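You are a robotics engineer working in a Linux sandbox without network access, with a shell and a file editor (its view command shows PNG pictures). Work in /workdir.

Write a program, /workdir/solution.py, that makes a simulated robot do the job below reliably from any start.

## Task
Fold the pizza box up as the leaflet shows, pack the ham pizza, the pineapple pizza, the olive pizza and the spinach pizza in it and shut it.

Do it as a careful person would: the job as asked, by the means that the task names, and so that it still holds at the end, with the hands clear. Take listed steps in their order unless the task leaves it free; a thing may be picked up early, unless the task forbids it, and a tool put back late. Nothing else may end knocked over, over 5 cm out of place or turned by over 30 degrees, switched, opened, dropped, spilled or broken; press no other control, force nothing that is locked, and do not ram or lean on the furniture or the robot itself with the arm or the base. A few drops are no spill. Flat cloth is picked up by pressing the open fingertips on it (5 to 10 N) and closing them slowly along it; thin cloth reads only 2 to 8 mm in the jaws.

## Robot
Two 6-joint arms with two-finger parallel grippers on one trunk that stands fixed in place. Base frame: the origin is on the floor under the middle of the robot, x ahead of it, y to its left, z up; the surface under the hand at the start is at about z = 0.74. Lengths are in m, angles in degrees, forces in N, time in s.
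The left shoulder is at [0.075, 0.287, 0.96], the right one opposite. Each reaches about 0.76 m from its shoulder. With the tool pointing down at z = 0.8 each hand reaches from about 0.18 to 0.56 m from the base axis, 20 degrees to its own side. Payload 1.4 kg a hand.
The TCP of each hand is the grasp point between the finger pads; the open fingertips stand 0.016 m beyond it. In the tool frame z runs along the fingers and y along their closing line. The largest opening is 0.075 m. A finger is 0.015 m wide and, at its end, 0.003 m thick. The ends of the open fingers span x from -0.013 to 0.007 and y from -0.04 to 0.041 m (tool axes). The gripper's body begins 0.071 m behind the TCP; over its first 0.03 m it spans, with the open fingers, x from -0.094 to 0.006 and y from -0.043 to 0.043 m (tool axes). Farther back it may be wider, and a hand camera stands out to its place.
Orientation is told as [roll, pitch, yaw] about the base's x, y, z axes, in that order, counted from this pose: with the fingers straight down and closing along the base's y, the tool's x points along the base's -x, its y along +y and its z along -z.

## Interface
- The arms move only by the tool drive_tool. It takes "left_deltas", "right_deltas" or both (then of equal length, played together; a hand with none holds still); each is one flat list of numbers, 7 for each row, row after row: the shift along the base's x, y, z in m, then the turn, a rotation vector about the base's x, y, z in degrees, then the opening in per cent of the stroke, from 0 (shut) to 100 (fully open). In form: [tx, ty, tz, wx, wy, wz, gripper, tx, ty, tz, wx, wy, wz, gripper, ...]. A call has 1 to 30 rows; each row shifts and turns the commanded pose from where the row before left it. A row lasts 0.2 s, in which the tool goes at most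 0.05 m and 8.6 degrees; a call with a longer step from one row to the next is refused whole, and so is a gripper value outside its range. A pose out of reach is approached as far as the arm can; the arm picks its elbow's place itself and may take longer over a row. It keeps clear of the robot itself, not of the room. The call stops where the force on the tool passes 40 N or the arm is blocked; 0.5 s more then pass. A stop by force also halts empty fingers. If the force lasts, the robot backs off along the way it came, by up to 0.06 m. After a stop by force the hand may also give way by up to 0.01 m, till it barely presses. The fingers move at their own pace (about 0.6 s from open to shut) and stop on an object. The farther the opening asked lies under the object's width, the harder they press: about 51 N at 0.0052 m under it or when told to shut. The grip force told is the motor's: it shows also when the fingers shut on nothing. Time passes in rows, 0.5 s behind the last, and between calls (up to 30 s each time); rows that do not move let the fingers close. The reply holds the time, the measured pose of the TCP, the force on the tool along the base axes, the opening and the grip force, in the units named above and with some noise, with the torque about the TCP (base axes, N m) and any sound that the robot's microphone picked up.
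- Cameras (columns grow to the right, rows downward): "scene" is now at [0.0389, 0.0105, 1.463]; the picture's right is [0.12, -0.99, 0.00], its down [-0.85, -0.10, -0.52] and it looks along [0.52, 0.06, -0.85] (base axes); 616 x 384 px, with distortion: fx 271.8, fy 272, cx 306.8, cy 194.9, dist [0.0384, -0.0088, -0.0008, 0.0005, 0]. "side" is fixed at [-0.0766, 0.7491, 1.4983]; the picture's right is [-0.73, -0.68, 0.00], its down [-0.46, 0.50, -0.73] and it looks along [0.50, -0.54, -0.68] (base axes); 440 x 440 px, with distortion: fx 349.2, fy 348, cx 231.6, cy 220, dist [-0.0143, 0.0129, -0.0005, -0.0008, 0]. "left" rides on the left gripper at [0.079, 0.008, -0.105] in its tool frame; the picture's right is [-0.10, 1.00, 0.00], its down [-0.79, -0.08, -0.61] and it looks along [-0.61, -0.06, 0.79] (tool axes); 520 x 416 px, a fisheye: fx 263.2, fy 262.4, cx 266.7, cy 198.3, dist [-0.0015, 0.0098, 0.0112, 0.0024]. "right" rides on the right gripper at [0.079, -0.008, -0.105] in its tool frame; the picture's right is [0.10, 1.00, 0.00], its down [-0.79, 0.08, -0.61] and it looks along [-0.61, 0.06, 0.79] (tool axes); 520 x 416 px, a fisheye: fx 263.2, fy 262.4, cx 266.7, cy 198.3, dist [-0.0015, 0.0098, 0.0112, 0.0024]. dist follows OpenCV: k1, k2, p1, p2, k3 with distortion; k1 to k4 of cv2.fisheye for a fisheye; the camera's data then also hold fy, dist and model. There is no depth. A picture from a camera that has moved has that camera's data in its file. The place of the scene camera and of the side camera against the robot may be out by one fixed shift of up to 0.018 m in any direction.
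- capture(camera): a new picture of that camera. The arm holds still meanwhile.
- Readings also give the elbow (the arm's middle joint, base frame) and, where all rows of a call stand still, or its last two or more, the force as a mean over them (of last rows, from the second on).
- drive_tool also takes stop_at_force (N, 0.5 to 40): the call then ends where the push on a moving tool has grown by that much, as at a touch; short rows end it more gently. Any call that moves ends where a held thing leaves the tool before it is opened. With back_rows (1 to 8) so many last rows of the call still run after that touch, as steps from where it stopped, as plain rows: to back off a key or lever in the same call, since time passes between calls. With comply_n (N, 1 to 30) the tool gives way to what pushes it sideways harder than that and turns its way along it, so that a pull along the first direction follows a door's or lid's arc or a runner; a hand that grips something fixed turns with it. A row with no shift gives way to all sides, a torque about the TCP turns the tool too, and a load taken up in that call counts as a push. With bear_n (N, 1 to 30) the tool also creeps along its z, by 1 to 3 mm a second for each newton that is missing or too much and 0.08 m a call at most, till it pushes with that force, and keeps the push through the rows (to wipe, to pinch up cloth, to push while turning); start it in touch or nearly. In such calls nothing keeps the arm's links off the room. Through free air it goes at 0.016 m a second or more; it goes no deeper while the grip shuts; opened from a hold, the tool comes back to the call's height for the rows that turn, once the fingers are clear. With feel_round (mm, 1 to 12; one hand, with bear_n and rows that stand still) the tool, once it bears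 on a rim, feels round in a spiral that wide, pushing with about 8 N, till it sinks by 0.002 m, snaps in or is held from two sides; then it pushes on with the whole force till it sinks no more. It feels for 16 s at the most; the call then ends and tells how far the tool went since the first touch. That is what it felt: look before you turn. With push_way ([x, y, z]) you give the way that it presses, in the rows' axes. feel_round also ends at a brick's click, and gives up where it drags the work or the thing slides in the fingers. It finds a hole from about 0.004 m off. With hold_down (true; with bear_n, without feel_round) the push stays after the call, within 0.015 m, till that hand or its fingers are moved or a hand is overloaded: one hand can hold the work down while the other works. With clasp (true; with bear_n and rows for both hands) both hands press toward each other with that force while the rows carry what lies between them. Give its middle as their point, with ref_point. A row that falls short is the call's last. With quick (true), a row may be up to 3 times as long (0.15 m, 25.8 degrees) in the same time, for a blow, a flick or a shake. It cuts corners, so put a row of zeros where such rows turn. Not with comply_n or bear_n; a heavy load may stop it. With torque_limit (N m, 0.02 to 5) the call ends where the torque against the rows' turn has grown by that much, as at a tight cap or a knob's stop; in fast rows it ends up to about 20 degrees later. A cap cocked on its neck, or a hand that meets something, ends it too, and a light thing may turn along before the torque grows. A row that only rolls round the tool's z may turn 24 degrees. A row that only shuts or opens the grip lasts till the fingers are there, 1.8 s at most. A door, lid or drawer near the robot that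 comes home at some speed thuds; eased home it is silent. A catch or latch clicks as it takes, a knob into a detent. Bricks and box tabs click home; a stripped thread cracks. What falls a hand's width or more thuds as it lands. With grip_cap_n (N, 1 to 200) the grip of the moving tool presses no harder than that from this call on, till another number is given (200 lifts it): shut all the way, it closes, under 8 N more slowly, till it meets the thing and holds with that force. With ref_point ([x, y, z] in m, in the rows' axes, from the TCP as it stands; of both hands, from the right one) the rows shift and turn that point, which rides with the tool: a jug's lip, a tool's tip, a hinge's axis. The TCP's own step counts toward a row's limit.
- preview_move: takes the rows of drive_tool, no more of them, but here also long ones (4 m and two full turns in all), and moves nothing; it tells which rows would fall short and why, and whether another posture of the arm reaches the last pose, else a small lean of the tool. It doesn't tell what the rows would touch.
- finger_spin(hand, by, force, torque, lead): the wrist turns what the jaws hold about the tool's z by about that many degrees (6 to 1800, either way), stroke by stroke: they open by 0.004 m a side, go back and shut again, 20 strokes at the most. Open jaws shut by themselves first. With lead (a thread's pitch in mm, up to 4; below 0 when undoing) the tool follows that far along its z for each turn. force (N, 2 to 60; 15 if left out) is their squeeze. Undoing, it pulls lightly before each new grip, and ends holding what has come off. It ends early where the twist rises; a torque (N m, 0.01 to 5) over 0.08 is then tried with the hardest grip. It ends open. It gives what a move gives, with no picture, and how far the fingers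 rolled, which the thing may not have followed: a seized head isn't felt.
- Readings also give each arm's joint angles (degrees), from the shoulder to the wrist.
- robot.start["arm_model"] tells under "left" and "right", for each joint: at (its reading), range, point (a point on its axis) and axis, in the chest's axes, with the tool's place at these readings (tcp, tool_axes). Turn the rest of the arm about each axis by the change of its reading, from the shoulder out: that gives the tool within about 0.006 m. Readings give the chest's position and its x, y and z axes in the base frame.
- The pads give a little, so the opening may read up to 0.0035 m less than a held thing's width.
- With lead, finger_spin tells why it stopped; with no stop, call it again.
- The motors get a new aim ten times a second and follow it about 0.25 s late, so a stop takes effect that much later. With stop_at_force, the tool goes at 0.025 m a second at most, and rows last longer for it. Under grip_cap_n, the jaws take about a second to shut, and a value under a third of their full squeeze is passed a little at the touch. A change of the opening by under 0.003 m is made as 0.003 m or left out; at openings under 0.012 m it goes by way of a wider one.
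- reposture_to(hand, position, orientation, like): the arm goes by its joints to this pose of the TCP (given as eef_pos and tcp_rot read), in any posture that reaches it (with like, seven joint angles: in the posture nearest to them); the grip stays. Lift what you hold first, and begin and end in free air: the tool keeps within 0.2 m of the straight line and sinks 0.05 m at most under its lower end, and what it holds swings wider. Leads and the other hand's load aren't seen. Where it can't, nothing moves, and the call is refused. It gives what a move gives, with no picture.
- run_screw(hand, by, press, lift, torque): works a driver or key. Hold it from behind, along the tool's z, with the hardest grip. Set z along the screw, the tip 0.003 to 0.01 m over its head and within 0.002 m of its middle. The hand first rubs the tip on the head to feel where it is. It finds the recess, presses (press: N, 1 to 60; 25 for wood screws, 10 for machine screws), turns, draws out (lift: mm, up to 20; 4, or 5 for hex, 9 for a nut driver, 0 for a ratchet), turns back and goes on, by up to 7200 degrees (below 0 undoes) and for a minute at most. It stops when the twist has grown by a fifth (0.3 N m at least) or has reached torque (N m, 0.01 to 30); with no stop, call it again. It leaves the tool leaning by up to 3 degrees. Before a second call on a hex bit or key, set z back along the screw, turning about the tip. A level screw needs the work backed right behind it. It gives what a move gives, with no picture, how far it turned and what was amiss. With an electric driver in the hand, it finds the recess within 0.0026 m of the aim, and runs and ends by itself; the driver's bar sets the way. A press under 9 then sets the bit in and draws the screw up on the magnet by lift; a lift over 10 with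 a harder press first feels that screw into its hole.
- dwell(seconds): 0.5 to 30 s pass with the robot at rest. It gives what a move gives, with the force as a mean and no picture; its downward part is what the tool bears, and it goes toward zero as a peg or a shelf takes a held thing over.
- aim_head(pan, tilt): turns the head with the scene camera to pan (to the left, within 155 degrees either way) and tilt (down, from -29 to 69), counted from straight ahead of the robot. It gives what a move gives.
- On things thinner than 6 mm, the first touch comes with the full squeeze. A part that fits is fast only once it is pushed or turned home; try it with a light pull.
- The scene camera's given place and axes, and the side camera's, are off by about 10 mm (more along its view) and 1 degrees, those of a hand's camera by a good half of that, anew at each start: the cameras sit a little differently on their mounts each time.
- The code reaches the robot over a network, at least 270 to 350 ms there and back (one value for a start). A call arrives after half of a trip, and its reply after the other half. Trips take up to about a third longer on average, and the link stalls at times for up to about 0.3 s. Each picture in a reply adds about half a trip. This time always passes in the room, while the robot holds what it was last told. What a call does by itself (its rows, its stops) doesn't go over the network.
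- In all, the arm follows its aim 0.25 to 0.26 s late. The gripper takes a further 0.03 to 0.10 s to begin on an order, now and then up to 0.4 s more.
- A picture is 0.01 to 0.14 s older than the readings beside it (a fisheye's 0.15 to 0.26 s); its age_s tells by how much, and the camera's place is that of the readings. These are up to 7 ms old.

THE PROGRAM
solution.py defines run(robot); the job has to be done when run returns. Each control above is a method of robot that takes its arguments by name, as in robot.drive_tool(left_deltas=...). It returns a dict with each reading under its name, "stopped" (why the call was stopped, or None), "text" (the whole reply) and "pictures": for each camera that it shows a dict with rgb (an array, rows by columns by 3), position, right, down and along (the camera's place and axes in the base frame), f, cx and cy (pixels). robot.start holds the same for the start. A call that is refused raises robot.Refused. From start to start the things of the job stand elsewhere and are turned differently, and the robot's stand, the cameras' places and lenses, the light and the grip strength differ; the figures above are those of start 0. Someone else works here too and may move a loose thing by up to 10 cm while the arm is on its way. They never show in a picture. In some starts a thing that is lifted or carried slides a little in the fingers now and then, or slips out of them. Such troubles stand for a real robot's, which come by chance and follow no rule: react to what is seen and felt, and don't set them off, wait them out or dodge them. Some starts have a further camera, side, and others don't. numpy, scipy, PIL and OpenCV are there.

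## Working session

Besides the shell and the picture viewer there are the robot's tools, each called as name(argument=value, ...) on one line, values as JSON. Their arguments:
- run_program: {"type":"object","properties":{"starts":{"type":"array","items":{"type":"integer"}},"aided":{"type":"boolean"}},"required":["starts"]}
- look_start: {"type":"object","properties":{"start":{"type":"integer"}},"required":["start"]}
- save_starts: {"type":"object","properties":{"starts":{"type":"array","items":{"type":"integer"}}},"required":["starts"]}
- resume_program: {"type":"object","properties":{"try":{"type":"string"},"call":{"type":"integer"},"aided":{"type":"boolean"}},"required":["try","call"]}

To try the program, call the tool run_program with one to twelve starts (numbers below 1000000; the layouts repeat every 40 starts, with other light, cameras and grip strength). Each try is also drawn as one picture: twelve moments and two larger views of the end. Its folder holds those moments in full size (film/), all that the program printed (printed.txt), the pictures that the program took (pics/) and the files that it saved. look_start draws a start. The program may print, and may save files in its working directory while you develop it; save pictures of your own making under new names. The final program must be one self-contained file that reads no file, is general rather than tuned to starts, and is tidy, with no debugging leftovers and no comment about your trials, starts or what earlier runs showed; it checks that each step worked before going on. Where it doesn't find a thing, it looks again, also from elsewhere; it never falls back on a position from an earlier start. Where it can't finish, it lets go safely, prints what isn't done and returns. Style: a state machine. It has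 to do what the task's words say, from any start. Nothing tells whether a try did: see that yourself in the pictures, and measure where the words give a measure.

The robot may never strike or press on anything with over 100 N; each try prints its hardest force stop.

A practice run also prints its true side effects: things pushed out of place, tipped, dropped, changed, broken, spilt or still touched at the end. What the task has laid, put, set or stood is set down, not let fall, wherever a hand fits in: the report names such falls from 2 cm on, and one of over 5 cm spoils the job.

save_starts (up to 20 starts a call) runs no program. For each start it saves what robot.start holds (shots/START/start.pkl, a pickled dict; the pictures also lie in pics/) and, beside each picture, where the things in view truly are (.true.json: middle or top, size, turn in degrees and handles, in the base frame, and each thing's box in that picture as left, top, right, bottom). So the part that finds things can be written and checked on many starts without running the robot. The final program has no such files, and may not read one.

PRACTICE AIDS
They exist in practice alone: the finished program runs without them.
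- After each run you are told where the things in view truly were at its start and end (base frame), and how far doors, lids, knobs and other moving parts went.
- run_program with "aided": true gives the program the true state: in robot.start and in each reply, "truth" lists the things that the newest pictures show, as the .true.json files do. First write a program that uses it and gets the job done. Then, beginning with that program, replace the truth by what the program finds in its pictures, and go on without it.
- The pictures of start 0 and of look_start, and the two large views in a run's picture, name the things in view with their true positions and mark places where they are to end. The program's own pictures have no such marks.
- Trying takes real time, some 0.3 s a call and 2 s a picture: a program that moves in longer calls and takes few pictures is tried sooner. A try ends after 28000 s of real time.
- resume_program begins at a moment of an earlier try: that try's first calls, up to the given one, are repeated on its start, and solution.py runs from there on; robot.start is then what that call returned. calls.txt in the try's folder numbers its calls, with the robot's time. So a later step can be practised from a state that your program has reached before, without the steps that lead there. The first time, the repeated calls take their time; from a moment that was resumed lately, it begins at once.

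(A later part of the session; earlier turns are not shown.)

```bash
cd /workdir; awk '$1>=262 && $1<=345' runs/079_start57/dev.txt | grep -v "CHECKP\| go " | cut -c1-120; echo; awk '$1>=492 && $1<=499' runs/079_start64/dev.txt | cut -c1-120; echo;  awk '$1>=388 && $1<=396' runs/079_start69/dev.txt | cut -c1-120
```

```text
267 SEE 267 right right front ear sh 0.90 0.90 a=0 err [-4.4 -1.3 -1. ]  1.3s
269 do L[-4 37 7] e[-1 1 -5] F[1 0 -2] w0/43 |  
270 do L[-4 37 3] e[-1 5 0] F[4 0 -16] w0/42 |  
272 do R[-118 -124 9] e[2 -3 -1] F[-1 0 -4] w0/41 |  
273 do R[-125 -75 71] e[3 6 1] F[0 0 4] w0/41 |  rs=82 rfe=57
280 SEE 280 right right front ear sh 0.88 0.82 a=59 err [-5.4 -0.3 -1.1]  7.2s
282 do R[-141 -81 30] e[2 -1 0] F[0 0 -3] w29/0 |  
284 do R[-99 -64 35] e[-21 4 1] F[7 6 0] w32/1 | 468 144 -18 rs=92 rfe=91
285 do R[-78 -24 82] e[-1 4 -7] F[0 0 3] w75/0 |  rs=84 rfe=58
291 SEE 291 right right front ear sh 0.91 0.83 a=58 err [-3.6  0.2 -0.7]  6.0s
293 do R[-139 -81 30] e[3 -1 0] F[-1 -1 -3] w28/0 |  
295 do R[-93 -68 36] e[-21 3 2] F[8 7 0] w29/0 |  rs=91 rfe=104
296 do R[-69 -23 90] e[2 6 1] F[0 1 2] w74/0 |  rs=84 rfe=59
302 SEE 302 right right front ear sh 0.91 0.88 a=60 err [-4.  -0.9 -1.4]  6.2s
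304 do R[-140 -80 31] e[2 0 1] F[-1 -1 -4] w28/0 |  
306 do R[-93 -74 35] e[-23 1 1] F[7 4 0] w26/0 | 470 144 -17 rs=88 rfe=110
307 do R[-69 -25 87] e[0 6 -2] F[-1 1 3] w75/0 |  rs=84 rfe=62
313 SEE 313 right right front ear sh 0.90 0.84 a=63 err [-4.4 -1.2 -0.9]  5.8s
315 do R[-140 -81 30] e[2 0 0] F[1 0 -4] w29/0 |  
317 do R[-63 -79 38] e[4 -1 4] F[3 4 2] w24/0 |  rs=82 rfe=150
318 do R[-62 -25 89] e[4 6 0] F[0 2 2] w75/0 |  rs=84 rfe=89
324 SEE 324 right right front ear sh 0.89 0.88 a=88 err [-3.   0.1 -0.8]  5.8s
324 PRINT Setback in folding the ears in: the right front ear does not stay in
324 SETBACK ls=85 rs=84 rfe=89 lbe=96 rbe=89
325 do L[3 61 95] e[6 2 -5] F[-1 1 2] w0/43 |  
327 do R[-94 -83 200] e[4 10 1] F[3 2 2] w75/0 |  
331 SEE 331 scene  sh 0.91 err [-0.2 -1.3 -0.5] ls-4 0.2s
332 ARRANGE Ear left front ear 0 room 21
338 SEE 338 left left front ear sh 0.88 0.89 a=0 err [-3.3 -1.6 -0.2]  7.9s
340 do R[-2 -44 12] e[1 -2 0] F[7 10 -1] w0/39 |  
341 do R[0 -39 -4] e[3 -2 -7] F[-5 -4 -16] w0/38 |  
343 do L[-117 118 7] e[-1 -1 -3] F[-1 2 -3] w0/38 |  
344 do L[-113 83 74] e[12 5 4] F[-1 1 4] w0/38 |  ls=80 lfe=58

492 SEE 492 left front wall sh 0.87 0.92 a=29 err [-9.6  9.5  2. ] fw-5 wt+20 iw-13 0.9s
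493 go R[-15 -65 79] e[-3 -1 -2] F[8 3 -1] w0/39 |  
494 do R[-14 -25 11] e[0 -1 0] F[8 5 -1] w0/39 |  
495 do R[-16 -26 -4] e[-2 -7 -7] F[3 2 -25] w0/39 |  
496 go L[-164 57 49] e[0 4 -6] F[-1 1 -5] w73/0 |  
497 do L[-152 61 7] e[-4 9 -6] F[10 -4 -17] w73/0 |  fw=32
498 do L[-150 63 7] e[-18 10 -7] F[27 -7 -27] w73/0 |  
499 !! stopped in row 3 (left hand): the force on the tool passed its limit at 42 N (the readings
499 PRINT Setback in locking the inner wall over the ears: stopped in row 3 (left hand): the force on the tool passed it
499 SETBACK ls=83 rs=83 lfe=86 rfe=85 lbe=93 rbe=90 fw=45 wt=18 iw=75

388 SEE 388 left inner wall sh 0.92 1.00 a=35 err [-21.3   9.    0.6] ls+4 wt-6 iw+7 4.5s
388 STROKE inner wall 35 996s
389 go L[-147 33 87] e[-6 4 -2] F[2 1 -4] w73/0 |  
390 do L[-145 33 47] e[-4 3 -2] F[0 1 -3] w73/0 |  
391 do L[-145 30 9] e[-4 0 1] F[1 1 -2] w73/0 |  
392 do L[-143 26 2] e[-3 -4 -1] F[4 2 -20] w73/0 | 483 83 10 
393 do L[-143 25 3] e[-4 -5 0] F[9 -2 -16] w11/4 |  wt=14 iw=124
395 do L[-148 25 5] e[-1 -8 2] F[18 -7 -21] w3/19 | 491 84 11 rbe=92 wt=4 iw=136
396 !! stopped in row 2 (left hand): the force on the tool passed its limit at 44 N (the readings
396 PRINT Setback in creasing the inner wall: stopped in row 2 (left hand): the force on the tool passed its limit at 44
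396 SETBACK ls=81 rs=84 lfe=83 rfe=84 lbe=95 rbe=92 wt=10 iw=96
```

```bash
cd /workdir; ls fin; wc fin/*; cat fin/h_job.py
```

```text
a_base.py
b_box.py
c_vision.py
d_scene.py
e_motion.py
f_moves.py
g_worker.py
h_job.py
  128   640  4937 fin/a_base.py
  103   768  5962 fin/b_box.py
  293  1912 16149 fin/c_vision.py
   95   612  4831 fin/d_scene.py
  208  1465 11591 fin/e_motion.py
  358  2296 17254 fin/f_moves.py
  205  1248 11289 fin/g_worker.py
  480  2336 22742 fin/h_job.py
 1870 11277 94755 total


# ---------------------------------------------------------------- the job

SLOT_PLACES = [(36, 36), (-32, 36), (36, -36), (-32, -36)]
LOCKED = {'left side': 89, 'right side': 89, 'left front ear': 90, 'right front ear': 90, 'front wall': 89, 'wall top': 87, 'inner wall': 92}
ATTEMPTS, STROKES = 6, 12
AJAR, SHUT, FLUSH = 166, 174, 178


class State(Enum):
    SURVEY = 'finding the blank, the pizzas and the leaflet'
    SIDES = 'raising the side walls'
    SECOND_HAND = 'sighting the right hand in'
    EARS = 'folding the ears in'
    INNER_WALL = 'creasing the inner wall'
    FRONT_WALL = 'raising the front wall'
    LOCK = 'locking the inner wall over the ears'
    LID_EDGES = 'folding up the wings and the flap of the lid'
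    BACK_WALL = 'raising the back wall'
    PACK = 'packing the pizzas'
    SHUT = 'shutting the lid'
    DONE = 'done'


def slots(u, v):
    return [Slot(u, v, twist, slant) for slant in (-24, -10) for twist in (35, 55)]


class Job(Worker):
    """The state machine: each state does its step, checks it and names the next state."""

    def __init__(self, robot):
        super().__init__(robot)
        self.state, self.setbacks = State.SURVEY, Counter()
        self.board, self.folded, self.packed = None, set(), []

    def run(self):
        while self.state is not State.DONE:
            if self.setbacks[self.state] >= ATTEMPTS:
                states = list(State)
                print('Not done:', '; '.join(state.value for state in states[states.index(self.state):-1]) + '.')
                return
            self.step()
        print('The box is folded, packed and shut.')

    def step(self):
        try:
            if self.setbacks[self.state] and self.state is not State.SURVEY:
                self.find_things()
            self.state = getattr(self, self.state.name.lower())()
        except Exception as setback:
            print(f'Setback in {self.state.value}: {setback}')
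            self.setbacks[self.state] += 1
            self.free_hands()

    def free_hands(self):
        """Let go, rise and park; a hand that is stopped on the way tries again from where it is."""
        for arm, _ in product(self.arms.values(), range(3)):
            arm.relax()
            try:
                if arm.want.place[2] < TABLE + 150:
                    gap = min(arm.width + 20, OPEN) if arm.width > 1.5 else 0
                    away = 100 * unit(arm.want.turn[:, 2] + UP)
                    away[0] = max(away[0], 230 - arm.want.place[0])
                    self.do(arm, [arm.want.but(gap=gap, hold=0.4), arm.want.free(away, gap=gap)], IN_ROOM)
                self.park(arm)
            except (Setback, self.robot.Refused):
                continue

    def find_things(self):
        """Find the box, the board and the leaflet with the head, turned another way if need be; gives the picture that shows them."""
        for pan, tilt in ((18, 58), (5, 52), (30, 64)):
            self.robot.aim_head(pan=pan, tilt=tilt)
            self.robot.dwell(seconds=0.5)
            picture = self.picture()
            self.belief.loosen(MOUNT['scene'], (1, 1, 1, 0.2, 0.2, 0.2))
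            if self.sight_box(picture) and self.place_things(picture):
                return picture
        return None

    def sight_box(self, picture):
        """Fit the box to the head's picture: where it was last, where its silhouette stands out, or round about."""
        last, found = self.belief.state[BOX], find_box(picture, self.belief)
        around = [last + 75 * vec(cos(bearing), sin(bearing), 0) for bearing in range(0, 360, 60)]
        for placing in [last, found, *around] if self.things else [found]:
            self.belief.reset(BOX, placing, (12, 12, 3))
            if self.study([picture]):
                return True
        self.belief.reset(BOX, last, (12, 12, 3))
        return False

    def place_things(self, picture):
        self.belief.place(picture)
        (board, board_score), (leaflet, leaflet_score) = find_board(picture), find_leaflet(picture)
        if board_score > 0.45:
            self.board = table_frame(*board)
            self.things['board'] = block(self.board, (-BOARD / 2, -BOARD / 2, -99), (BOARD / 2, BOARD / 2, BOARD_TOP))
            self.things['pizzas'] = block(self.board, (-74, -74, -99), (74, 74, BOARD_TOP + PIZZA_TOP))
        if leaflet_score > 0.7:
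            origin, axes = table_frame(*leaflet)
            normals, offsets = self.things['leaflet'] = block((origin, axes), (0, 0, -99), LEAFLET)
            normals[3] = axes @ unit(vec(-1, 0, LEAFLET_SLOPE))
            offsets[3] = normals[3] @ origin
        return len(self.things) == 3

    def survey(self):
        self.belief.reset(np.arange(len(DOUBT)), 0, DOUBT)
        self.things = {}
        for arm in self.arms.values():
            self.park(arm)
        picture = self.find_things()
        if not picture:
            raise Setback('the box, the board and the leaflet are not all in sight')
        self.calibrate(self.left)
        self.place_things(picture)
        return State.SIDES

    def angles(self, *likely):
        """The angles at which a panel is sought: any, once something has gone wrong."""
        return ANY_ANGLE if self.setbacks[self.state] else likely

    def bend(self, panel):
        """Pictures tell the turn of the inner wall, but hardly which of its two creases has made it."""
        return self.belief[panel] + self.belief['wall top'] * (panel == 'inner wall')

    def fold(self, flaps, later=()):
        """Stroke a panel over until it stays at its angle; gives the pictures that show it there."""
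        panel, goal, stuck, misses = flaps[0].panel, flaps[0].goal, False, 0
        flap = self.arrange(flaps, later)
        self.look(self.left, flap.views(), panel if self.setbacks[self.state] else None)
        for _ in range(STROKES):
            angle = self.bend(panel)
            if self.room(flap.needs())[0] < 0:
                flap = self.arrange(flaps, later)
            gap = self.stroke(flap, 0 if stuck else angle, misses)
            pictures = self.look(self.left, flap.views(), panel, np.arange(2, min(2.5 * angle + 60, 104), 8), moved=7)
            stuck = gap < 20 and self.bend(panel) < STEEP
            misses += self.bend(panel) < FLAT
            goal -= flap.slack * (self.bend(panel) > 0.65 * flap.goal and (gap < 20 or angle > 0.8 * flap.goal))
            if self.bend(panel) >= goal:
                self.folded.add(panel)
                return pictures
        raise Setback(f'the {panel} does not stay up')

    def stance(self, flap):
        """How far inside the crease the inner finger stands, the hand's roll and its gap."""
        arm, (origin, axes) = self.left, self.belief.frame()
        tip, upright = (arm.place(finger=flap.pose(0, 0, 0).finger) - origin) @ axes, arm.want.turn[:, 2] @ axes
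        return (flap.hinge - tip) @ flap.out, np.arctan2(upright @ flap.out, upright[2]) / DEGREE, arm.width

    def stroke(self, flap, angle, misses):
        """Gives the gap that the jaws have closed to; a stop on the way only cuts the stroke short."""
        arm = self.left
        self.perform(arm, flap.approach(angle))
        try:
            if angle >= FLAT:
                self.do(arm, flap.stroke(angle))
            elif self.catch_edge(flap):
                self.do(arm, flap.lift(self.stance(flap)[0], arm.width, misses))
            if flap.is_over(angle, arm.width):
                self.do(arm, flap.overbend(angle))
        except Setback:
            arm.relax()
        stance = self.stance(flap)
        self.do(arm, flap.leave(*stance))
        return stance[2]

    def catch_edge(self, flap):
        """Land astride a flat panel and close the jaws, till they meet its edge."""
        arm, roll = self.left, 2.4
        for _ in range(3):
            self.do(arm, [flap.levelled(roll).free(-3 * UP, speed=60)])
            roll = self.level(flap, roll)
            self.do(arm, [flap.pinch(roll)])
            if arm.width > flap.width + 5:
                return True
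            slipped = self.stance(flap)[0] < flap.inset(0) - 12
            self.do(arm, [flap.pose(self.stance(flap)[0], roll, arm.width, 0, 8), flap.levelled(roll).free(6 * UP)])
            roll += -0.8 if slipped else 1.0
        return False

    def level(self, flap, roll):
        """The roll at which both fingertips bear."""
        arm = self.left
        for step in (0.7, 0.7, 0.7, 0.5, 0.4, 0):
            self.do(arm, [flap.levelled(roll)])
            share = 0.5 - arm.moment @ self.belief.frame()[1] @ np.cross(UP, flap.out) / (flap.force * arm.width)
            if 0.3 < share < 0.9:
                break
            roll += step * np.sign(0.5 - share)
        return roll

    def fold_each(self, steps, later=()):
        for k, flaps in enumerate(steps):
            if flaps[0].panel not in self.folded:
                self.fold(flaps, [*steps[k + 1:], *later])

    def sides(self):
        self.fold_each([side_walls(LEFT), side_walls(RIGHT)], [[Ear(side, BACK)] for side in (LEFT, RIGHT)])
        return State.SECOND_HAND

    def second_hand(self):
        self.arrange([Ear(RIGHT, BACK)], [[Ear(LEFT, BACK)]])
        self.park(self.left)
        self.calibrate(self.right)
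        return State.EARS

    def ears(self):
        ears = [Ear(RIGHT, BACK), Ear(LEFT, BACK), Ear(RIGHT, FRONT), Ear(LEFT, FRONT)]
        steps = [[ear] for ear in ears] + [inner_walls(), hooks()]
        for k, ear in enumerate(ears):
            if self.belief[ear.panel] < ear.goal - 4:
                self.arrange([ear], steps[k + 1:k + 3])
                self.fold_ear(ear)
        return State.INNER_WALL

    def fold_ear(self, ear):
        arm, helper = self.arms[ear.hand], self.arms[ear.helper]
        self.park(helper)
        self.look(arm, ear.views(), ear.panel, self.angles(-12, -3))
        self.perform(helper, ear.holder())
        for pinches in range(4):
            if self.belief[ear.panel] < 38:
                self.perform(arm, ear.sweep())
                self.look(arm, ear.views(), ear.panel, range(0, 80, 8))
            if self.belief[ear.panel] >= ear.goal - 2 * pinches:
                self.let_go(helper)
                return
            if self.belief[ear.panel] >= 38:
                self.perform(arm, ear.pinch(4 * pinches))
                self.look(arm, ear.views(), ear.panel, range(44, 110, 8))
        raise Setback(f'the {ear.panel} does not stay in')

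    def inner_wall(self):
        self.park(self.right)
        pictures = self.fold(inner_walls(), [hooks(), [FrontWall()]])
        self.study(pictures, {'wall top': (8, 75), 'inner wall': (10, 45, 80)})
        return State.FRONT_WALL

    def front_wall(self):
        self.fold(hooks(), [[FrontWall()]])
        return State.LOCK

    def lock(self):
        """The tabs are home when both have clicked and the wall stays up."""
        front, views = self.arrange([FrontWall()]), hooks()[0].views()
        self.look(self.left, views, 'front wall', self.angles(self.belief['front wall']))
        for _ in range(3):
            if self.belief['front wall'] < 80:
                self.roll_over(front)
            elif self.clicks < 2:
                self.perform(self.left, front.astride())
            else:
                break
            self.press_home(front)
            self.look(self.left, views, 'front wall', range(42, 92, 8), moved=10)
        if self.belief['front wall'] < 80 or self.clicks < 2 and not self.setbacks[self.state]:
            raise Setback('the tabs do not hold in their slots')
        self.rigid = LOCKED
        for panel, angle in LOCKED.items():
            self.belief.expect(panel, angle, 1)
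        return State.LID_EDGES

    def roll_over(self, front):
        """Raise the front wall and roll the inner wall over; a finger that gets ahead has pushed the box along."""
        arm, rest, play = self.left, max(self.belief['front wall'], 32), vec(1.5, 1.5, 1.5, 4.5, 4.5, 4.5)
        self.clicks = 0
        self.perform(self.right, front.holder())
        self.perform(arm, front.entry(rest))
        for angle in np.linspace(rest, 84, 6):
            self.do(arm, [front.raised(angle, rest)])
            arm.correct(play)
        for pose in front.roll():
            self.bear(arm, pose)
            lag = self.lag(arm)
            if arm.width > pose.gap + 9 or np.linalg.norm(lag) > 20:
                raise Setback('the inner wall does not roll over')
            shift = np.clip(lag[0] - 2, 0, 3) * self.belief.frame()[1][:, 0]
            self.belief.state[BOX[:2]] += shift[:2]
            arm.want = arm.want.moved(shift)
            arm.correct(play)
        for panel, angle in (('front wall', 50), ('wall top', 25), ('inner wall', 87)):
            self.belief.expect(panel, angle, 10)

    def press_home(self, front):
        """Press the double wall down, and work the tabs to and fro over their slots till they click."""
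        arm = self.left
        arm.trim[:] = 0
        for gap, force in ((18, 15), (22, 19), (26, 23)):
            self.bear(arm, front.straddle(gap, force, hold=0.8))
            if arm.place()[2] < TABLE + 9:
                break
        if self.right.want.push.any():
            self.let_go(self.right)
        self.park(self.right)
        for pose in front.lock():
            self.bear(arm, pose)
        palm = pose.but(push=arm.want.push)
        for cap in (5, 5, 8, 8, 12, 18, 25):
            if self.clicks < 2:
                self.bear(arm, palm.but(grip=0, cap=cap))
                self.bear(arm, palm)
        self.do(arm, [arm.want.free(0, gap=12), arm.want.free(0, gap=OPEN, hold=0.4), arm.want.free(95 * UP, gap=OPEN)], IN_ROOM)
        if self.clicks:
            for panel, angle in (('wall top', 88), ('inner wall', 91)):
                self.belief.expect(panel, angle, 1)

    def lid_edges(self):
        self.fold_each([wings(LEFT), wings(RIGHT), lid_flaps()])
        return State.BACK_WALL

    def back_wall(self):
        back = self.arrange([BackWall()], [slots(*SLOT_PLACES[0]), slots(*SLOT_PLACES[-1])])
        self.look(self.left, [back.view()], 'back wall', self.angles(0))
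        if self.belief['back wall'] < 15:
            self.perform(self.right, back.holder())
            self.perform(self.left, back.bend())
            self.let_go(self.right)
            self.park(self.right)
            self.study([self.picture(self.left, back.view())], {'back wall': range(0, 60, 10), 'lid': (0, 15, 30)}, moved=8)
        if self.lid_angle() < 20:
            raise Setback('the back wall has not risen')
        return State.PACK

    def lid_angle(self):
        return self.belief['back wall'] + self.belief['lid']

    def footing(self, place):
        """The point of the board, the box's floor or the table that lies under a place."""
        for (origin, axes), half, height in ((self.board, BOARD / 2, BOARD_TOP), (self.belief.frame(), 92, CARD)):
            if np.abs((place[:2] - origin[:2]) @ axes[:2, :2]).max() < half:
                return vec(*place[:2], TABLE + height)
        return vec(*place[:2], TABLE)

    def spot_pizzas(self, picture, middle, reach):
        """The feet of the pizzas that a picture shows near a place."""
        found = find_pizzas(picture, middle[:2] - reach, middle[:2] + reach, self.footing(middle)[2] - TABLE)
        return [self.footing(place) for place, score in found if score > 0.55]

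    def in_box(self, foot):
        origin, axes = self.belief.frame()
        return ((foot - origin) @ axes)[:2]

    def unpacked(self, feet):
        return [foot for foot in feet if all(np.linalg.norm(self.in_box(foot) - place) > 28 for place in self.packed)]

    def find_pizza(self):
        """The nearest pizza that is still to be packed: on the board, or wherever one has come to lie."""
        board, box = self.board[0], self.belief.frame()[0]
        for middle in (board, (board + box) / 2, box, *(board + shift for shift in ((-90, 0, 0), (90, 0, 0), (0, -110, 0))), box - (110, 60, 0)):
            view = Pose(middle + (-5, -5, 165), yaw(35) @ pitch(-10), OPEN)
            found = self.unpacked(self.spot_pizzas(self.picture(self.right, view, IN_ROOM), middle, 170))
            if found:
                return min(found, key=lambda foot: np.linalg.norm(foot - box)), found
        raise Setback('no pizza is in sight')

    def take_pizza(self, slant):
        """Pick a pizza up, looking once more from just above it; gives the grip."""
        arm, (foot, others) = self.right, self.find_pizza()
        for _ in range(4):
            solids = [self.things['leaflet'], *self.box_solids(NAMES[1:]), *(disc(each) for each in others if np.linalg.norm(each - foot) > 35)]
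            grip = max((holding_pizza(foot, twist, slant) for twist in (35, 10, 60, -15, 85, -40)),
                       key=lambda grip: min(arm.room_for([grip.but(gap=OPEN), grip.free(70 * UP)], [part[None] for part in IN_ROOM], solids)[0], 12))
            self.perform(arm, [grip.free(80 * UP, gap=OPEN), grip.free(40 * UP, gap=OPEN)], IN_ROOM)
            others = self.unpacked(self.spot_pizzas(self.picture(arm), foot, 130))
            if not others:
                self.do(arm, [grip.free(100 * UP, gap=OPEN, hold=0.2)], IN_ROOM)
                others = self.unpacked(self.spot_pizzas(self.picture(arm), foot, 130)) or self.find_pizza()[1]
            old, foot = foot, min(others, key=lambda each: np.linalg.norm(each - foot))
            if np.linalg.norm(foot - old) < 18:
                grip = grip.moved(foot - old)
                self.do(arm, [grip.free(24 * UP, gap=OPEN), grip.free(0, gap=OPEN, speed=60, hold=0.2)], IN_ROOM)
                grip = grip.moved(1.5 * max(arm.place()[2] - grip.place[2] - 3, 0) * UP)
                self.do(arm, [grip.free(0, gap=OPEN), grip.but(hold=1.2), grip.moved(70 * UP, speed=100)], IN_ROOM)
                if self.holds_pizza():
                    return grip
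                break
        raise Setback('the pizza is not in the jaws')

    def holds_pizza(self):
        return self.right.want.cap == PIZZA_GRIP and 28 < self.right.width < 58

    def set_down(self, grip, frame):
        self.do(self.right, [grip.moved(45 * UP, hold=0.4)], frame)
        self.right.correct()
        self.do(self.right, [grip.moved(-2 * UP, speed=60, hold=0.4), grip.free(0, gap=62, hold=0.6), grip.free(100 * UP, gap=62)], frame)

    def deliver(self, slot):
        """Bring a pizza over its slot, make sure of the box and set it down; after a mishap it goes back where it lay."""
        arm, above = self.right, slot.pose().moved(80 * UP, speed=120, hold=0.2)
        grip = self.take_pizza(slot.slant)
        try:
            self.travel(arm, above)
            if not self.study([self.picture(arm)]):
                self.travel(arm, grip.moved(120 * UP, speed=120), IN_ROOM)
                self.find_things()
            self.travel(arm, above)
            if not self.holds_pizza():
                raise Setback('the pizza has slipped out')
        except Setback:
            if self.holds_pizza():
                self.travel(arm, grip.moved(80 * UP, speed=120), IN_ROOM)
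                self.set_down(grip, IN_ROOM)
            raise
        self.set_down(slot.pose(), None)

    def pack(self):
        while len(self.packed) < 4:
            free = [place for place in SLOT_PLACES if all(np.linalg.norm(place - each) > 35 for each in self.packed)]
            slot = self.arrange(slots(*free[0]), [slots(*free[-1])])
            self.park(self.left)
            self.deliver(slot)
            picture = self.look(self.right, [slot.view()])[0]
            places = [self.in_box(foot) for foot in self.spot_pizzas(picture, self.belief.frame()[0], 100)]
            places = [place for place in places if np.linalg.norm(place - free[0]) < 20]
            if not places:
                raise Setback('the pizza does not lie in its place')
            self.packed.append(places[0])
        return State.SHUT

    def lids(self):
        return [Lid(slant, twist, self.belief['back wall'], self.belief['lid']) for slant in (-8, -16) for twist in (80, 60)]

    def sight_lid(self, lid):
        """Measure the lid from before and beside the box, whether it is open, shut or has sprung back."""
        for shift in (0, vec(-20, 0, 30)):
            beside = self.picture(self.right, lid.watch().moved(shift))
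            before = self.picture(self.left, lid.view().moved(shift))
            self.belief.loosen(MOUNT['right'], (3, 3, 3, 0.2, 0.2, 0.2))
            if self.study([before, beside], {'back wall': (15, 40, 65, 88), 'lid': range(0, 91, 10)}, moved=10):
                return replace(lid, wall=self.belief['back wall'], lid=self.belief['lid'])
        raise Setback('the lid is not where it should be')

    def shut(self):
        lid = self.sight_lid(self.lids()[0]) if self.setbacks[self.state] else None
        if self.lid_angle() < AJAR:
            lid = self.sight_lid(self.arrange(self.lids()))
            self.close(lid)
            self.sight_lid(lid)
        if AJAR <= self.lid_angle() < FLUSH:
            self.perform(self.left, lid.press())
            self.robot.dwell(seconds=5)
            self.let_go(self.left)
            self.sight_lid(lid)
        if self.lid_angle() < SHUT:
            raise Setback('the lid does not stay shut')
        for arm in self.arms.values():
            self.park(arm)
        return State.DONE

    def close(self, lid):
        """Draw the lid over and tuck it in; the hand then rises clear of it, however far it has got."""
        arm = self.left
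        try:
            self.perform(self.right, lid.holder())
            self.perform(arm, lid.draw())
            self.let_go(self.right)
            self.travel(self.right, lid.watch().but(hold=0.2))
            if not self.follow_lid(140):
                raise Setback('the lid does not come along')
            self.do(arm, lid.lower())
            self.follow_lid(150)
            self.do(arm, lid.tuck())
            if np.linalg.norm(self.lag(arm)) < 25:
                self.do(arm, lid.seat())
        finally:
            arm.relax()
            self.do(arm, [arm.want.free(0, gap=OPEN), arm.want.free((TABLE + 245 - arm.want.place[2]) * UP, gap=OPEN)], IN_ROOM)

    def follow_lid(self, angle):
        """Find the box under the hand that holds its lid; tells whether the lid has come along."""
        self.belief.expect('back wall', 90, 2)
        pictures = [self.picture(self.right), self.picture(self.left)]
        seen = self.study(pictures, {'lid': (angle - 105, angle - 93, angle - 81)}, moved=15, sure=0.55)
        return seen and self.lid_angle() > angle - 14


def run(robot):
    Job(robot).run()
```

```bash
cd /workdir; cat fin/f_moves.py
```

```text
# ---------------------------------------------------------------- the moves, in the box frame

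LEFT, RIGHT, FRONT, BACK = 1, -1, -1, 1
WALL, FLAT, STEEP = 48.0, 9.0, 20.0
SIDE_NAMES, END_NAMES = {LEFT: 'left', RIGHT: 'right'}, {FRONT: 'front', BACK: 'back'}
ACROSS = yaw(-90)


def press(place, turn, force):
    """Shut fingers come along their axis and hold the floor down."""
    down = Pose(vec(*place, CARD), turn, speed=40)
    return [down.free(90 * turn[:, 2]), down.free(10 * turn[:, 2], hold=0.2), down, down.but(push=-force * UP, hold=0.2)]


@dataclass
class Flap:
    """A panel that one hand folds: one finger holds the card down inside the crease, the other rolls the panel over."""
    panel: str
    hinge: np.ndarray
    out: np.ndarray
    width: float
    turn: np.ndarray
    goal: float
    slack: float = 4.0  # by so much the goal is lowered each time that the panel has been bent far over
    deepest: float = 31.0
    roll: float = 48.0
    force: float = 21.0

    def pose(self, inset, roll, gap, load=1.0, z=CARD, share=0.0, **more):
        turn, inner = lean(self.out, roll) @ self.turn, -np.sign(self.turn[:, 1] @ self.out)
        place = self.hinge - inset * self.out + z * UP - inner * share * gap * turn[:, 1]
        return Pose(place, turn, gap, inner * (1 - 2 * share), -load * self.force * (UP + 0.15 * self.out), **more)

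    def views(self):
        """From one side alone, the panel's edge looks the same at two angles."""
        return [Pose(self.hinge + offset * self.out + 95 * UP, self.turn, OPEN) for offset in (-62, 18)]

    def inset(self, angle):
        return min(23, 65 - self.width) if angle < FLAT else min(self.deepest, 69 - self.width * cos(angle))

    def approach(self, angle):
        inset = self.inset(angle) - 5
        above = self.pose(inset, 2, OPEN, 0, 22 + self.width * sin(angle), hold=0.2)
        return [above.free(40 * UP), above, self.pose(inset, 2, OPEN, 0, 8, speed=80)]

    def levelled(self, roll):
        return self.pose(self.inset(0), roll, min(self.inset(0) + self.width + 9, OPEN), share=0.3, hold=0.2)

    def pinch(self, roll):
        """The edge of the flat panel is pinched against the grip of the pressing finger."""
        return self.pose(self.inset(0), roll, self.inset(0) + self.width, share=0.3, grip=self.width + 2, cap=0.62 * self.force)

    def lift(self, inset, gap, misses):
        """Too hard a pinch makes the inner finger slip, too light a one loses the edge."""
        return [self.pose(inset, -32, gap - 3, 0.95, grip=self.width + 2, cap=11 + 1.5 * (misses % 4))]

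    def landing(self, angle):
        inset, roll = self.inset(angle), np.interp(angle, (10, 25), (-1, -2.5))
        return [self.pose(inset, roll, OPEN, 0, 0, speed=60), self.pose(inset, roll, OPEN, 0.95, hold=0.2)]

    def span(self, angle):
        return self.inset(angle) + self.width * cos(angle)

    def stroke(self, angle):
        """The outer finger takes the slanting panel along."""
        inset, pinch = self.inset(angle), {'grip': 0, 'cap': 8.5}
        return [*self.landing(angle), self.pose(inset, -5, self.span(angle), 0.95, **pinch), self.pose(inset, -43, 46, 0.9, hold=0.8, **pinch)]

    def is_over(self, angle, gap):
        """Whether the jaws have closed over the panel, instead of sticking on its edge."""
        return angle > STEEP and gap < 0.73 * self.inset(angle) + 0.45 * self.width

    def overbend(self, angle):
        """The panel goes far over, and is held there for the card to yield."""
        return [self.pose(self.inset(angle), -self.roll, 20, 0.8, grip=0, cap=0.9 * self.force, hold=11)]

    def leave(self, inset, roll, gap):
        """The push ends where the inner finger has come to stand, or it would drag the box."""
        return [self.pose(inset, 0.8 * roll, max(gap + 6, 48), 0.5), self.pose(inset, 0.45 * roll, 70, 0), self.pose(inset + 3, -3, OPEN, 0, 14),
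                self.pose(max(inset, 20), 0, OPEN, 0, 90)]

    def needs(self):
        return {'left': [*self.views(), self.levelled(3), self.stroke(20)[-1], self.overbend(60)[0]]}


class InnerWall(Flap):
    """Till the right one of its two creases has yielded, the inner finger holds the narrow wall top down."""

    def inset(self, angle):
        return 10 if FLAT <= angle < 28 else super().inset(angle)

    def needs(self):
        return {'left': [*super().needs()['left'], self.approach(FLAT)[-1], self.landing(FLAT)[-1]]}


class LidFlap(Flap):
    """The flap is not bent for long: it has to keep the spring that holds the lid shut."""

    def is_over(self, angle, gap):
        return gap > 12 and super().is_over(angle, gap)

    def overbend(self, angle):
        return [pose.but(hold=2) for pose in super().overbend(angle)]


class Hook(Flap):
    """The front wall, with the inner wall standing on it, may not go past the upright."""

    def stroke(self, angle):
        inset = self.inset(angle)
        pinch = {'grip': 0.7 * inset + 47, 'cap': 0.5 * self.force}
        return [*self.landing(angle), self.pose(inset, -5, 68, 0.95, **pinch), self.pose(inset, -45, pinch['grip'], 0.9, hold=3, **pinch)]

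    def is_over(self, angle, gap):
        return False

    def needs(self):
        return {'left': [*self.views(), self.levelled(3), self.stroke(20)[-1]]}


def side_walls(side):
    return [Flap(f'{SIDE_NAMES[side]} side', vec(u, 94 * side, 0), vec(0, side, 0), WALL, pitch(slant), 82, roll=51)
            for u, slant in ((-10, 0), (-10, -12), (20, 0), (20, -17), (5, -22), (35, -28))]


def wings(side):
    return [Flap(f'{SIDE_NAMES[side]} wing', vec(u, 90.5 * side, 0), vec(0, side, 0), 39.5, pitch(slant), 110, 11, deepest=38)
            for u, slant in ((235, 0), (250, -12), (225, 0), (260, -20))]


def inner_walls():
    return [InnerWall('inner wall', vec(-144.5, 18, 0), vec(-1, 0, 0), 46.5, ACROSS @ pitch(slant), 82, 14, deepest=28) for slant in (0, -12)]


def hooks():
    return [Hook('front wall', vec(-89, 12, 0), vec(-1, 0, 0), 57, ACROSS @ pitch(-20), 32)]


def lid_flaps():
    return [LidFlap('flap', vec(305, 0, 0), vec(1, 0, 0), 40.5, ACROSS @ pitch(slant), 70, roll=43, force=20) for slant in (-15, 0, -25)]


@dataclass
class Ear:
    """An ear is swept in by the shut fingers, then pinched toward its side wall, while the other hand holds the floor."""
    side: int
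    end: int

    def __post_init__(self):
        self.hand, self.helper = HANDS[::self.side]
        self.panel = f'{self.hand} {END_NAMES[self.end]} ear'
        self.goal = 82 if self.end == FRONT else 88

    def ways(self, angle):
        """Along the ear, and the way that it turns."""
        return vec(self.end * cos(angle), -self.side * sin(angle), 0), vec(-self.end * sin(angle), -self.side * cos(angle), 0)

    def holder(self):
        return press((18 * (self.end == BACK), -35 * self.side), lean((0, -self.side), 25), 14)

    def views(self):
        u, tilt, slant = {(LEFT, BACK): (140, 12, 0), (RIGHT, BACK): (95, 16, -15)}.get((self.side, self.end), (-50, 12, 0))
        return [Pose(vec(u - back, v * self.side, 105), lean((0, self.side), tilt) @ pitch(slant), OPEN) for back, v in ((0, 30), (45, 80))]

    def swept(self, angle, load=1.0, **more):
        tilt, slant, twist = (25, -5, 0) if self.end == BACK else (10, -22, 97) if self.side == LEFT else (25, -5, 160)
        along, ahead = self.ways(angle)
        place = vec(86 * self.end, 94 * self.side, np.interp(angle, (35, 80), (10, 16))) + 38 * along - 6 * ahead
        push = load * np.interp(angle, (-10, 20, 150), (0, 1, 3.5)) * ahead
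        return Pose(place, lean((0, self.side), tilt) @ pitch(slant) @ yaw(twist), push=push, speed=80, **more)

    def sweep(self):
        moves = [*map(self.swept, (-35, 0, 25, 50, 65, 80)), self.swept(95, hold=1.6), self.swept(75, 0.5), self.swept(55, 0), self.swept(30, 0)]
        return [moves[0].free(70 * UP), *moves, moves[-1].free(60 * UP)]

    def pinched(self, angle, load=1.0, **more):
        """The inner finger's nearest corner lies on the ear, and the outer finger backs the side wall."""
        tilt, slant = {(LEFT, BACK): (3, -10), (LEFT, FRONT): (3, 0), (RIGHT, BACK): (12, -25), (RIGHT, FRONT): (12, -10)}[self.side, self.end]
        turn, z = lean((0, self.side), tilt) @ pitch(slant), np.interp(angle, (50, 100), (30, 34))
        corners = []
        for x, flare in ((5, 0), (-5, -0.84)):
            for face in (0, -self.side):
                corner, edge = turn @ DOWN @ vec(x, 3 * face, 0), turn @ DOWN @ vec(flare, 0.305 * face, -1)
                corners += [corner, corner + edge * (WALL - z - corner[2]) / edge[2]]
        along, ahead = self.ways(angle)
        depths = np.array(corners) @ ahead
        contact = np.average(corners, 0, np.exp(depths / 1.5))
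        place = vec(86 * self.end, np.interp(angle, (90, 140), (95, 98.5)) * self.side, z) + (41 - contact @ along) * along - (CARD / 2 + depths.max()) * ahead
        gap = (95.5 + np.interp(angle, (115, 140), (13, 5)) - self.side * place[1]) / cos(tilt)
        push = vec(-self.end * load * np.interp(angle, (60, 100, 150), (0, 2.5, 1.5)), 0, 0)
        return Pose(place, turn, gap, -self.side, push, speed=60, **more)

    def pinch(self, extra=0):
        deepest = self.pinched((143 if self.end == FRONT else 157) + extra, hold=10)
        clear = deepest.free(vec(0, self.side * (deepest.gap + 4 - OPEN), 0), gap=OPEN, speed=60, hold=0.2)
        return [self.pinched(28).free(45 * UP), *map(self.pinched, (28, 60, 85, 110, 130)), deepest, clear, clear.free(55 * UP)]

    def needs(self):
        return {self.hand: [*self.views(), *map(self.swept, (-35, 50, 95)), *self.pinch()[1::5]], self.helper: self.holder()[::3]}


class FrontWall:
    """The creased front wall is raised against the ears, and the inner wall is rolled over them."""
    ASIDE, RIDGE = 48, -85.5

    @staticmethod
    def turn(tilt, slant=-15):
        return lean((-1, 0), tilt) @ ACROSS @ pitch(slant)

    def holder(self):
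        return press((-5, -28), lean((0, -1), 30), 23)

    def raised(self, angle, rest):
        """The near finger bears the wall: at first its top corner, then its face."""
        tilt, overlap = np.interp(angle, (25, 60), (40, 45)), np.interp(angle, (25, 84), (22, 27))
        corner = vec(-88 - 56 * cos(angle) - 1.5 * sin(angle), self.ASIDE, 1.5 + 55 * sin(angle))
        along = vec(sin(tilt), 0, -cos(tilt)) if tilt < 90 - angle else vec(cos(angle), 0, -sin(angle))
        push = np.interp(angle, (rest, rest + 0.5 * (84 - rest), 84), (0, 5, 9)) * vec(sin(angle), 0, 0.6 * cos(angle))
        return Pose(corner + overlap * along, self.turn(tilt), OPEN, -1, push, speed=60, hold=0.2)

    def entry(self, rest):
        beside = self.raised(rest, rest).moved(vec(-16, 0, 0))
        return [beside.free(vec(-16, 0, 42)), beside]

    def roll(self):
        """The near finger keeps the front wall up, and the far one presses the inner wall over and down."""
        steps = [(45, 75, 29, 9, 0), (45, 50, 29, 8, 0), (40, 43, 29, 6.5, 2), (33, 37, 28, 5, 4), (24, 30, 27, 3.5, 5), (16, 25, 25, 3, 6), (8, 20, 22, 2, 7), (0, 16, 18, 1, 8)]
        return [Pose(vec(-92, self.ASIDE, z), self.turn(tilt), gap, -1, vec(ahead, 0, -down), speed=60, cap=30, hold=0.4) for tilt, gap, z, ahead, down in steps]

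    def straddle(self, gap, force, slant=-15, **more):
        """The fingertips stand on either side of the double wall."""
        return Pose(vec(self.RIDGE, self.ASIDE, CARD), self.turn(0, slant), gap, push=-force * UP, speed=50, **more)

    def astride(self):
        """The jaws close on a double wall that stands up already."""
        wide = self.straddle(OPEN, 0)
        return [wide.free(90 * UP), wide.free(15 * UP), self.roll()[-1]]

    def lock(self):
        """The palm's edge presses the ridge down, till the tabs stand on the floor."""
        palm = Pose(vec(self.RIDGE, -65, 54), self.turn(0, 23), 12, push=-18 * UP, spot=PALM_EDGE, speed=50)
        return [self.straddle(14, 9), self.straddle(14, 9, 15), palm, palm.but(push=-29 * UP, hold=0.6)]

    def needs(self):
        return {'left': [*self.entry(30), self.roll()[0], self.straddle(20, 20), self.lock()[-1]], 'right': self.holder()[::3]}


def on_lid(wall, lid, along, off, v=0.0):
    """A point along the lid and off its inner face, and the way that the lid turns."""
    ahead = vec(-sin(wall + lid), 0, cos(wall + lid))
    return vec(89 + WALL * cos(wall) + along * cos(wall + lid), v, CARD / 2 + WALL * sin(wall) + along * sin(wall + lid)) + off * ahead, ahead


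class BackWall:
    """The back wall is raised with the lid, which is held by its left wing."""

    def holder(self):
        return press((-40, -45), lean((-1, 0), 8) @ yaw(90) @ pitch(-27), 13)

    def view(self):
        return Pose(vec(70, 10, 195), pitch(-15), OPEN)

    def held(self, angle, load=0.0, off=18, **more):
        place, ahead = on_lid(min(angle, 90), max(angle - 90, 0), 108, off, 88)
        return Pose(place, pitch(np.interp(angle, (0, 100), (-12, -72))), CARD, push=load * ahead, speed=100, grip=0, cap=12, **more)

    def bend(self):
        return [self.held(0, off=85).free(0, gap=40), self.held(0).free(0, gap=40, hold=0.2), self.held(0, hold=0.8),
                *(self.held(angle, 1.2) for angle in (15, 30, 45, 60, 75, 90)), self.held(100, 1.2, hold=10),
                self.held(85), self.held(70), self.held(55, hold=0.2), self.held(55).free(0, gap=30), self.held(55, off=80).free(0, gap=30)]

    def needs(self):
        return {'left': [self.view(), self.held(0, off=70), *map(self.held, (0, 30, 60, 100))], 'right': self.holder()[::3]}


@dataclass
class Lid:
    """The far finger hooks the lid's end and draws it over; then the near finger tucks the flap in."""
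    slant: float
    twist: float
    wall: float
    lid: float

    def hooked(self, wall, load=1.0):
        corner, ahead = on_lid(wall, self.lid, 168, -2)
        return Pose(corner - 18 * UP, FrontWall.turn(0, self.slant), OPEN, 1, load * ahead, speed=100)

    def pressed(self, angle, tilt=0, gap=OPEN, force=1.5, hold=0.0):
        place, ahead = on_lid(90, angle - 90, np.interp(angle, (90, 130), (148, 120)), -3)
        return Pose(place, FrontWall.turn(tilt, self.slant), gap, 1, force * ahead, speed=80, hold=hold)

    def view(self):
        return Pose(vec(-70, 0, 205), pitch(-15), OPEN)

    def watch(self):
        """From the side, the other hand sees how the box slides and how far the lid has come."""
        return Pose(vec(-15, -90, 100) - 145 * yaw(self.twist)[:, 0], yaw(self.twist) @ pitch(-22), OPEN)

    def holder(self):
        """Shut fingers lie on the top of the side wall, ahead of where the wing goes in."""
        down = Pose(vec(-55, -80, 44), lean((0, -1), 45) @ yaw(self.twist - 60), speed=40)
        return [down.free(vec(0, -25, 70)), down.free(15 * UP, hold=0.2), down, down.but(push=-8 * UP, hold=0.2)]

    def draw(self):
        hook, drawn = self.hooked(self.wall), self.pressed(140, 5, hold=0.2)
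        if self.wall + self.lid > 125:
            return [drawn.free(90 * UP), drawn.free(30 * UP), drawn]
        moves = [hook.free(vec(20, 0, 45), turn=FrontWall.turn(12, self.slant)), hook.free(vec(20, 0, 0)), hook]
        moves += [self.hooked(wall) for wall in (60, 75) if wall > self.wall + 5]
        return moves + [self.pressed(angle) for angle in (100, 115, 130) if angle > max(self.wall, 75) + self.lid + 10] + [drawn]

    def lower(self):
        return [self.pressed(150, 10, hold=0.2)]

    def tuck(self):
        return [self.pressed(158, 19, 64), self.pressed(160, 19, 56, hold=0.4), self.pressed(168, 23, 54, hold=0.4), self.pressed(172, 18, 54, hold=0.4)]

    def seat(self):
        return [self.pressed(173, 14, 62), self.pressed(175, 5, hold=0.4), self.pressed(180, -6, force=3, hold=0.4), self.pressed(180, -6, force=6, hold=8)]

    def press(self):
        """Shut fingers press a lid home that stands a little ajar."""
        return [pose.moved(WALL * UP) for pose in press((-50, 0), FrontWall.turn(0, self.slant), 10)]

    def needs(self):
        return {'left': [self.view(), *self.draw(), *self.tuck()], 'right': [self.watch(), *self.holder()[::3]]}


@dataclass
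class Slot:
    """A pizza's place in the box, and how the hand is turned to set it down there."""
    u: float
    v: float
    twist: float
    slant: float

    def pose(self):
        return holding_pizza(vec(self.u, self.v, CARD), self.twist, self.slant)

    def view(self):
        return self.pose().free(100 * UP, gap=OPEN)

    def needs(self):
        return {'right': [self.pose().but(gap=62), self.view()]}


def holding_pizza(foot, twist, slant):
    return Pose(foot + 7 * UP, yaw(twist) @ pitch(slant), 2 * PIZZA_RADIUS - 8, spot=PADS, grip=0, cap=PIZZA_GRIP)


def handles(belief):
    """Ways to take the box: by its left side wall or, while the lid lies flat, by its left wing."""
    grips = [(vec(u, 94, 28), slant) for u, slant in ((35, -5), (35, -20), (0, -20), (-35, -22), (45, 10))]
    if belief['left wing'] > 70 and belief['back wall'] < 10:
        grips += [(vec(u, 90.5, 22), slant) for u, slant in ((200, -5), (200, -22), (250, 0))]
    return [Pose(place, pitch(slant), CARD, grip=0, cap=25, speed=90) for place, slant in grips]
```

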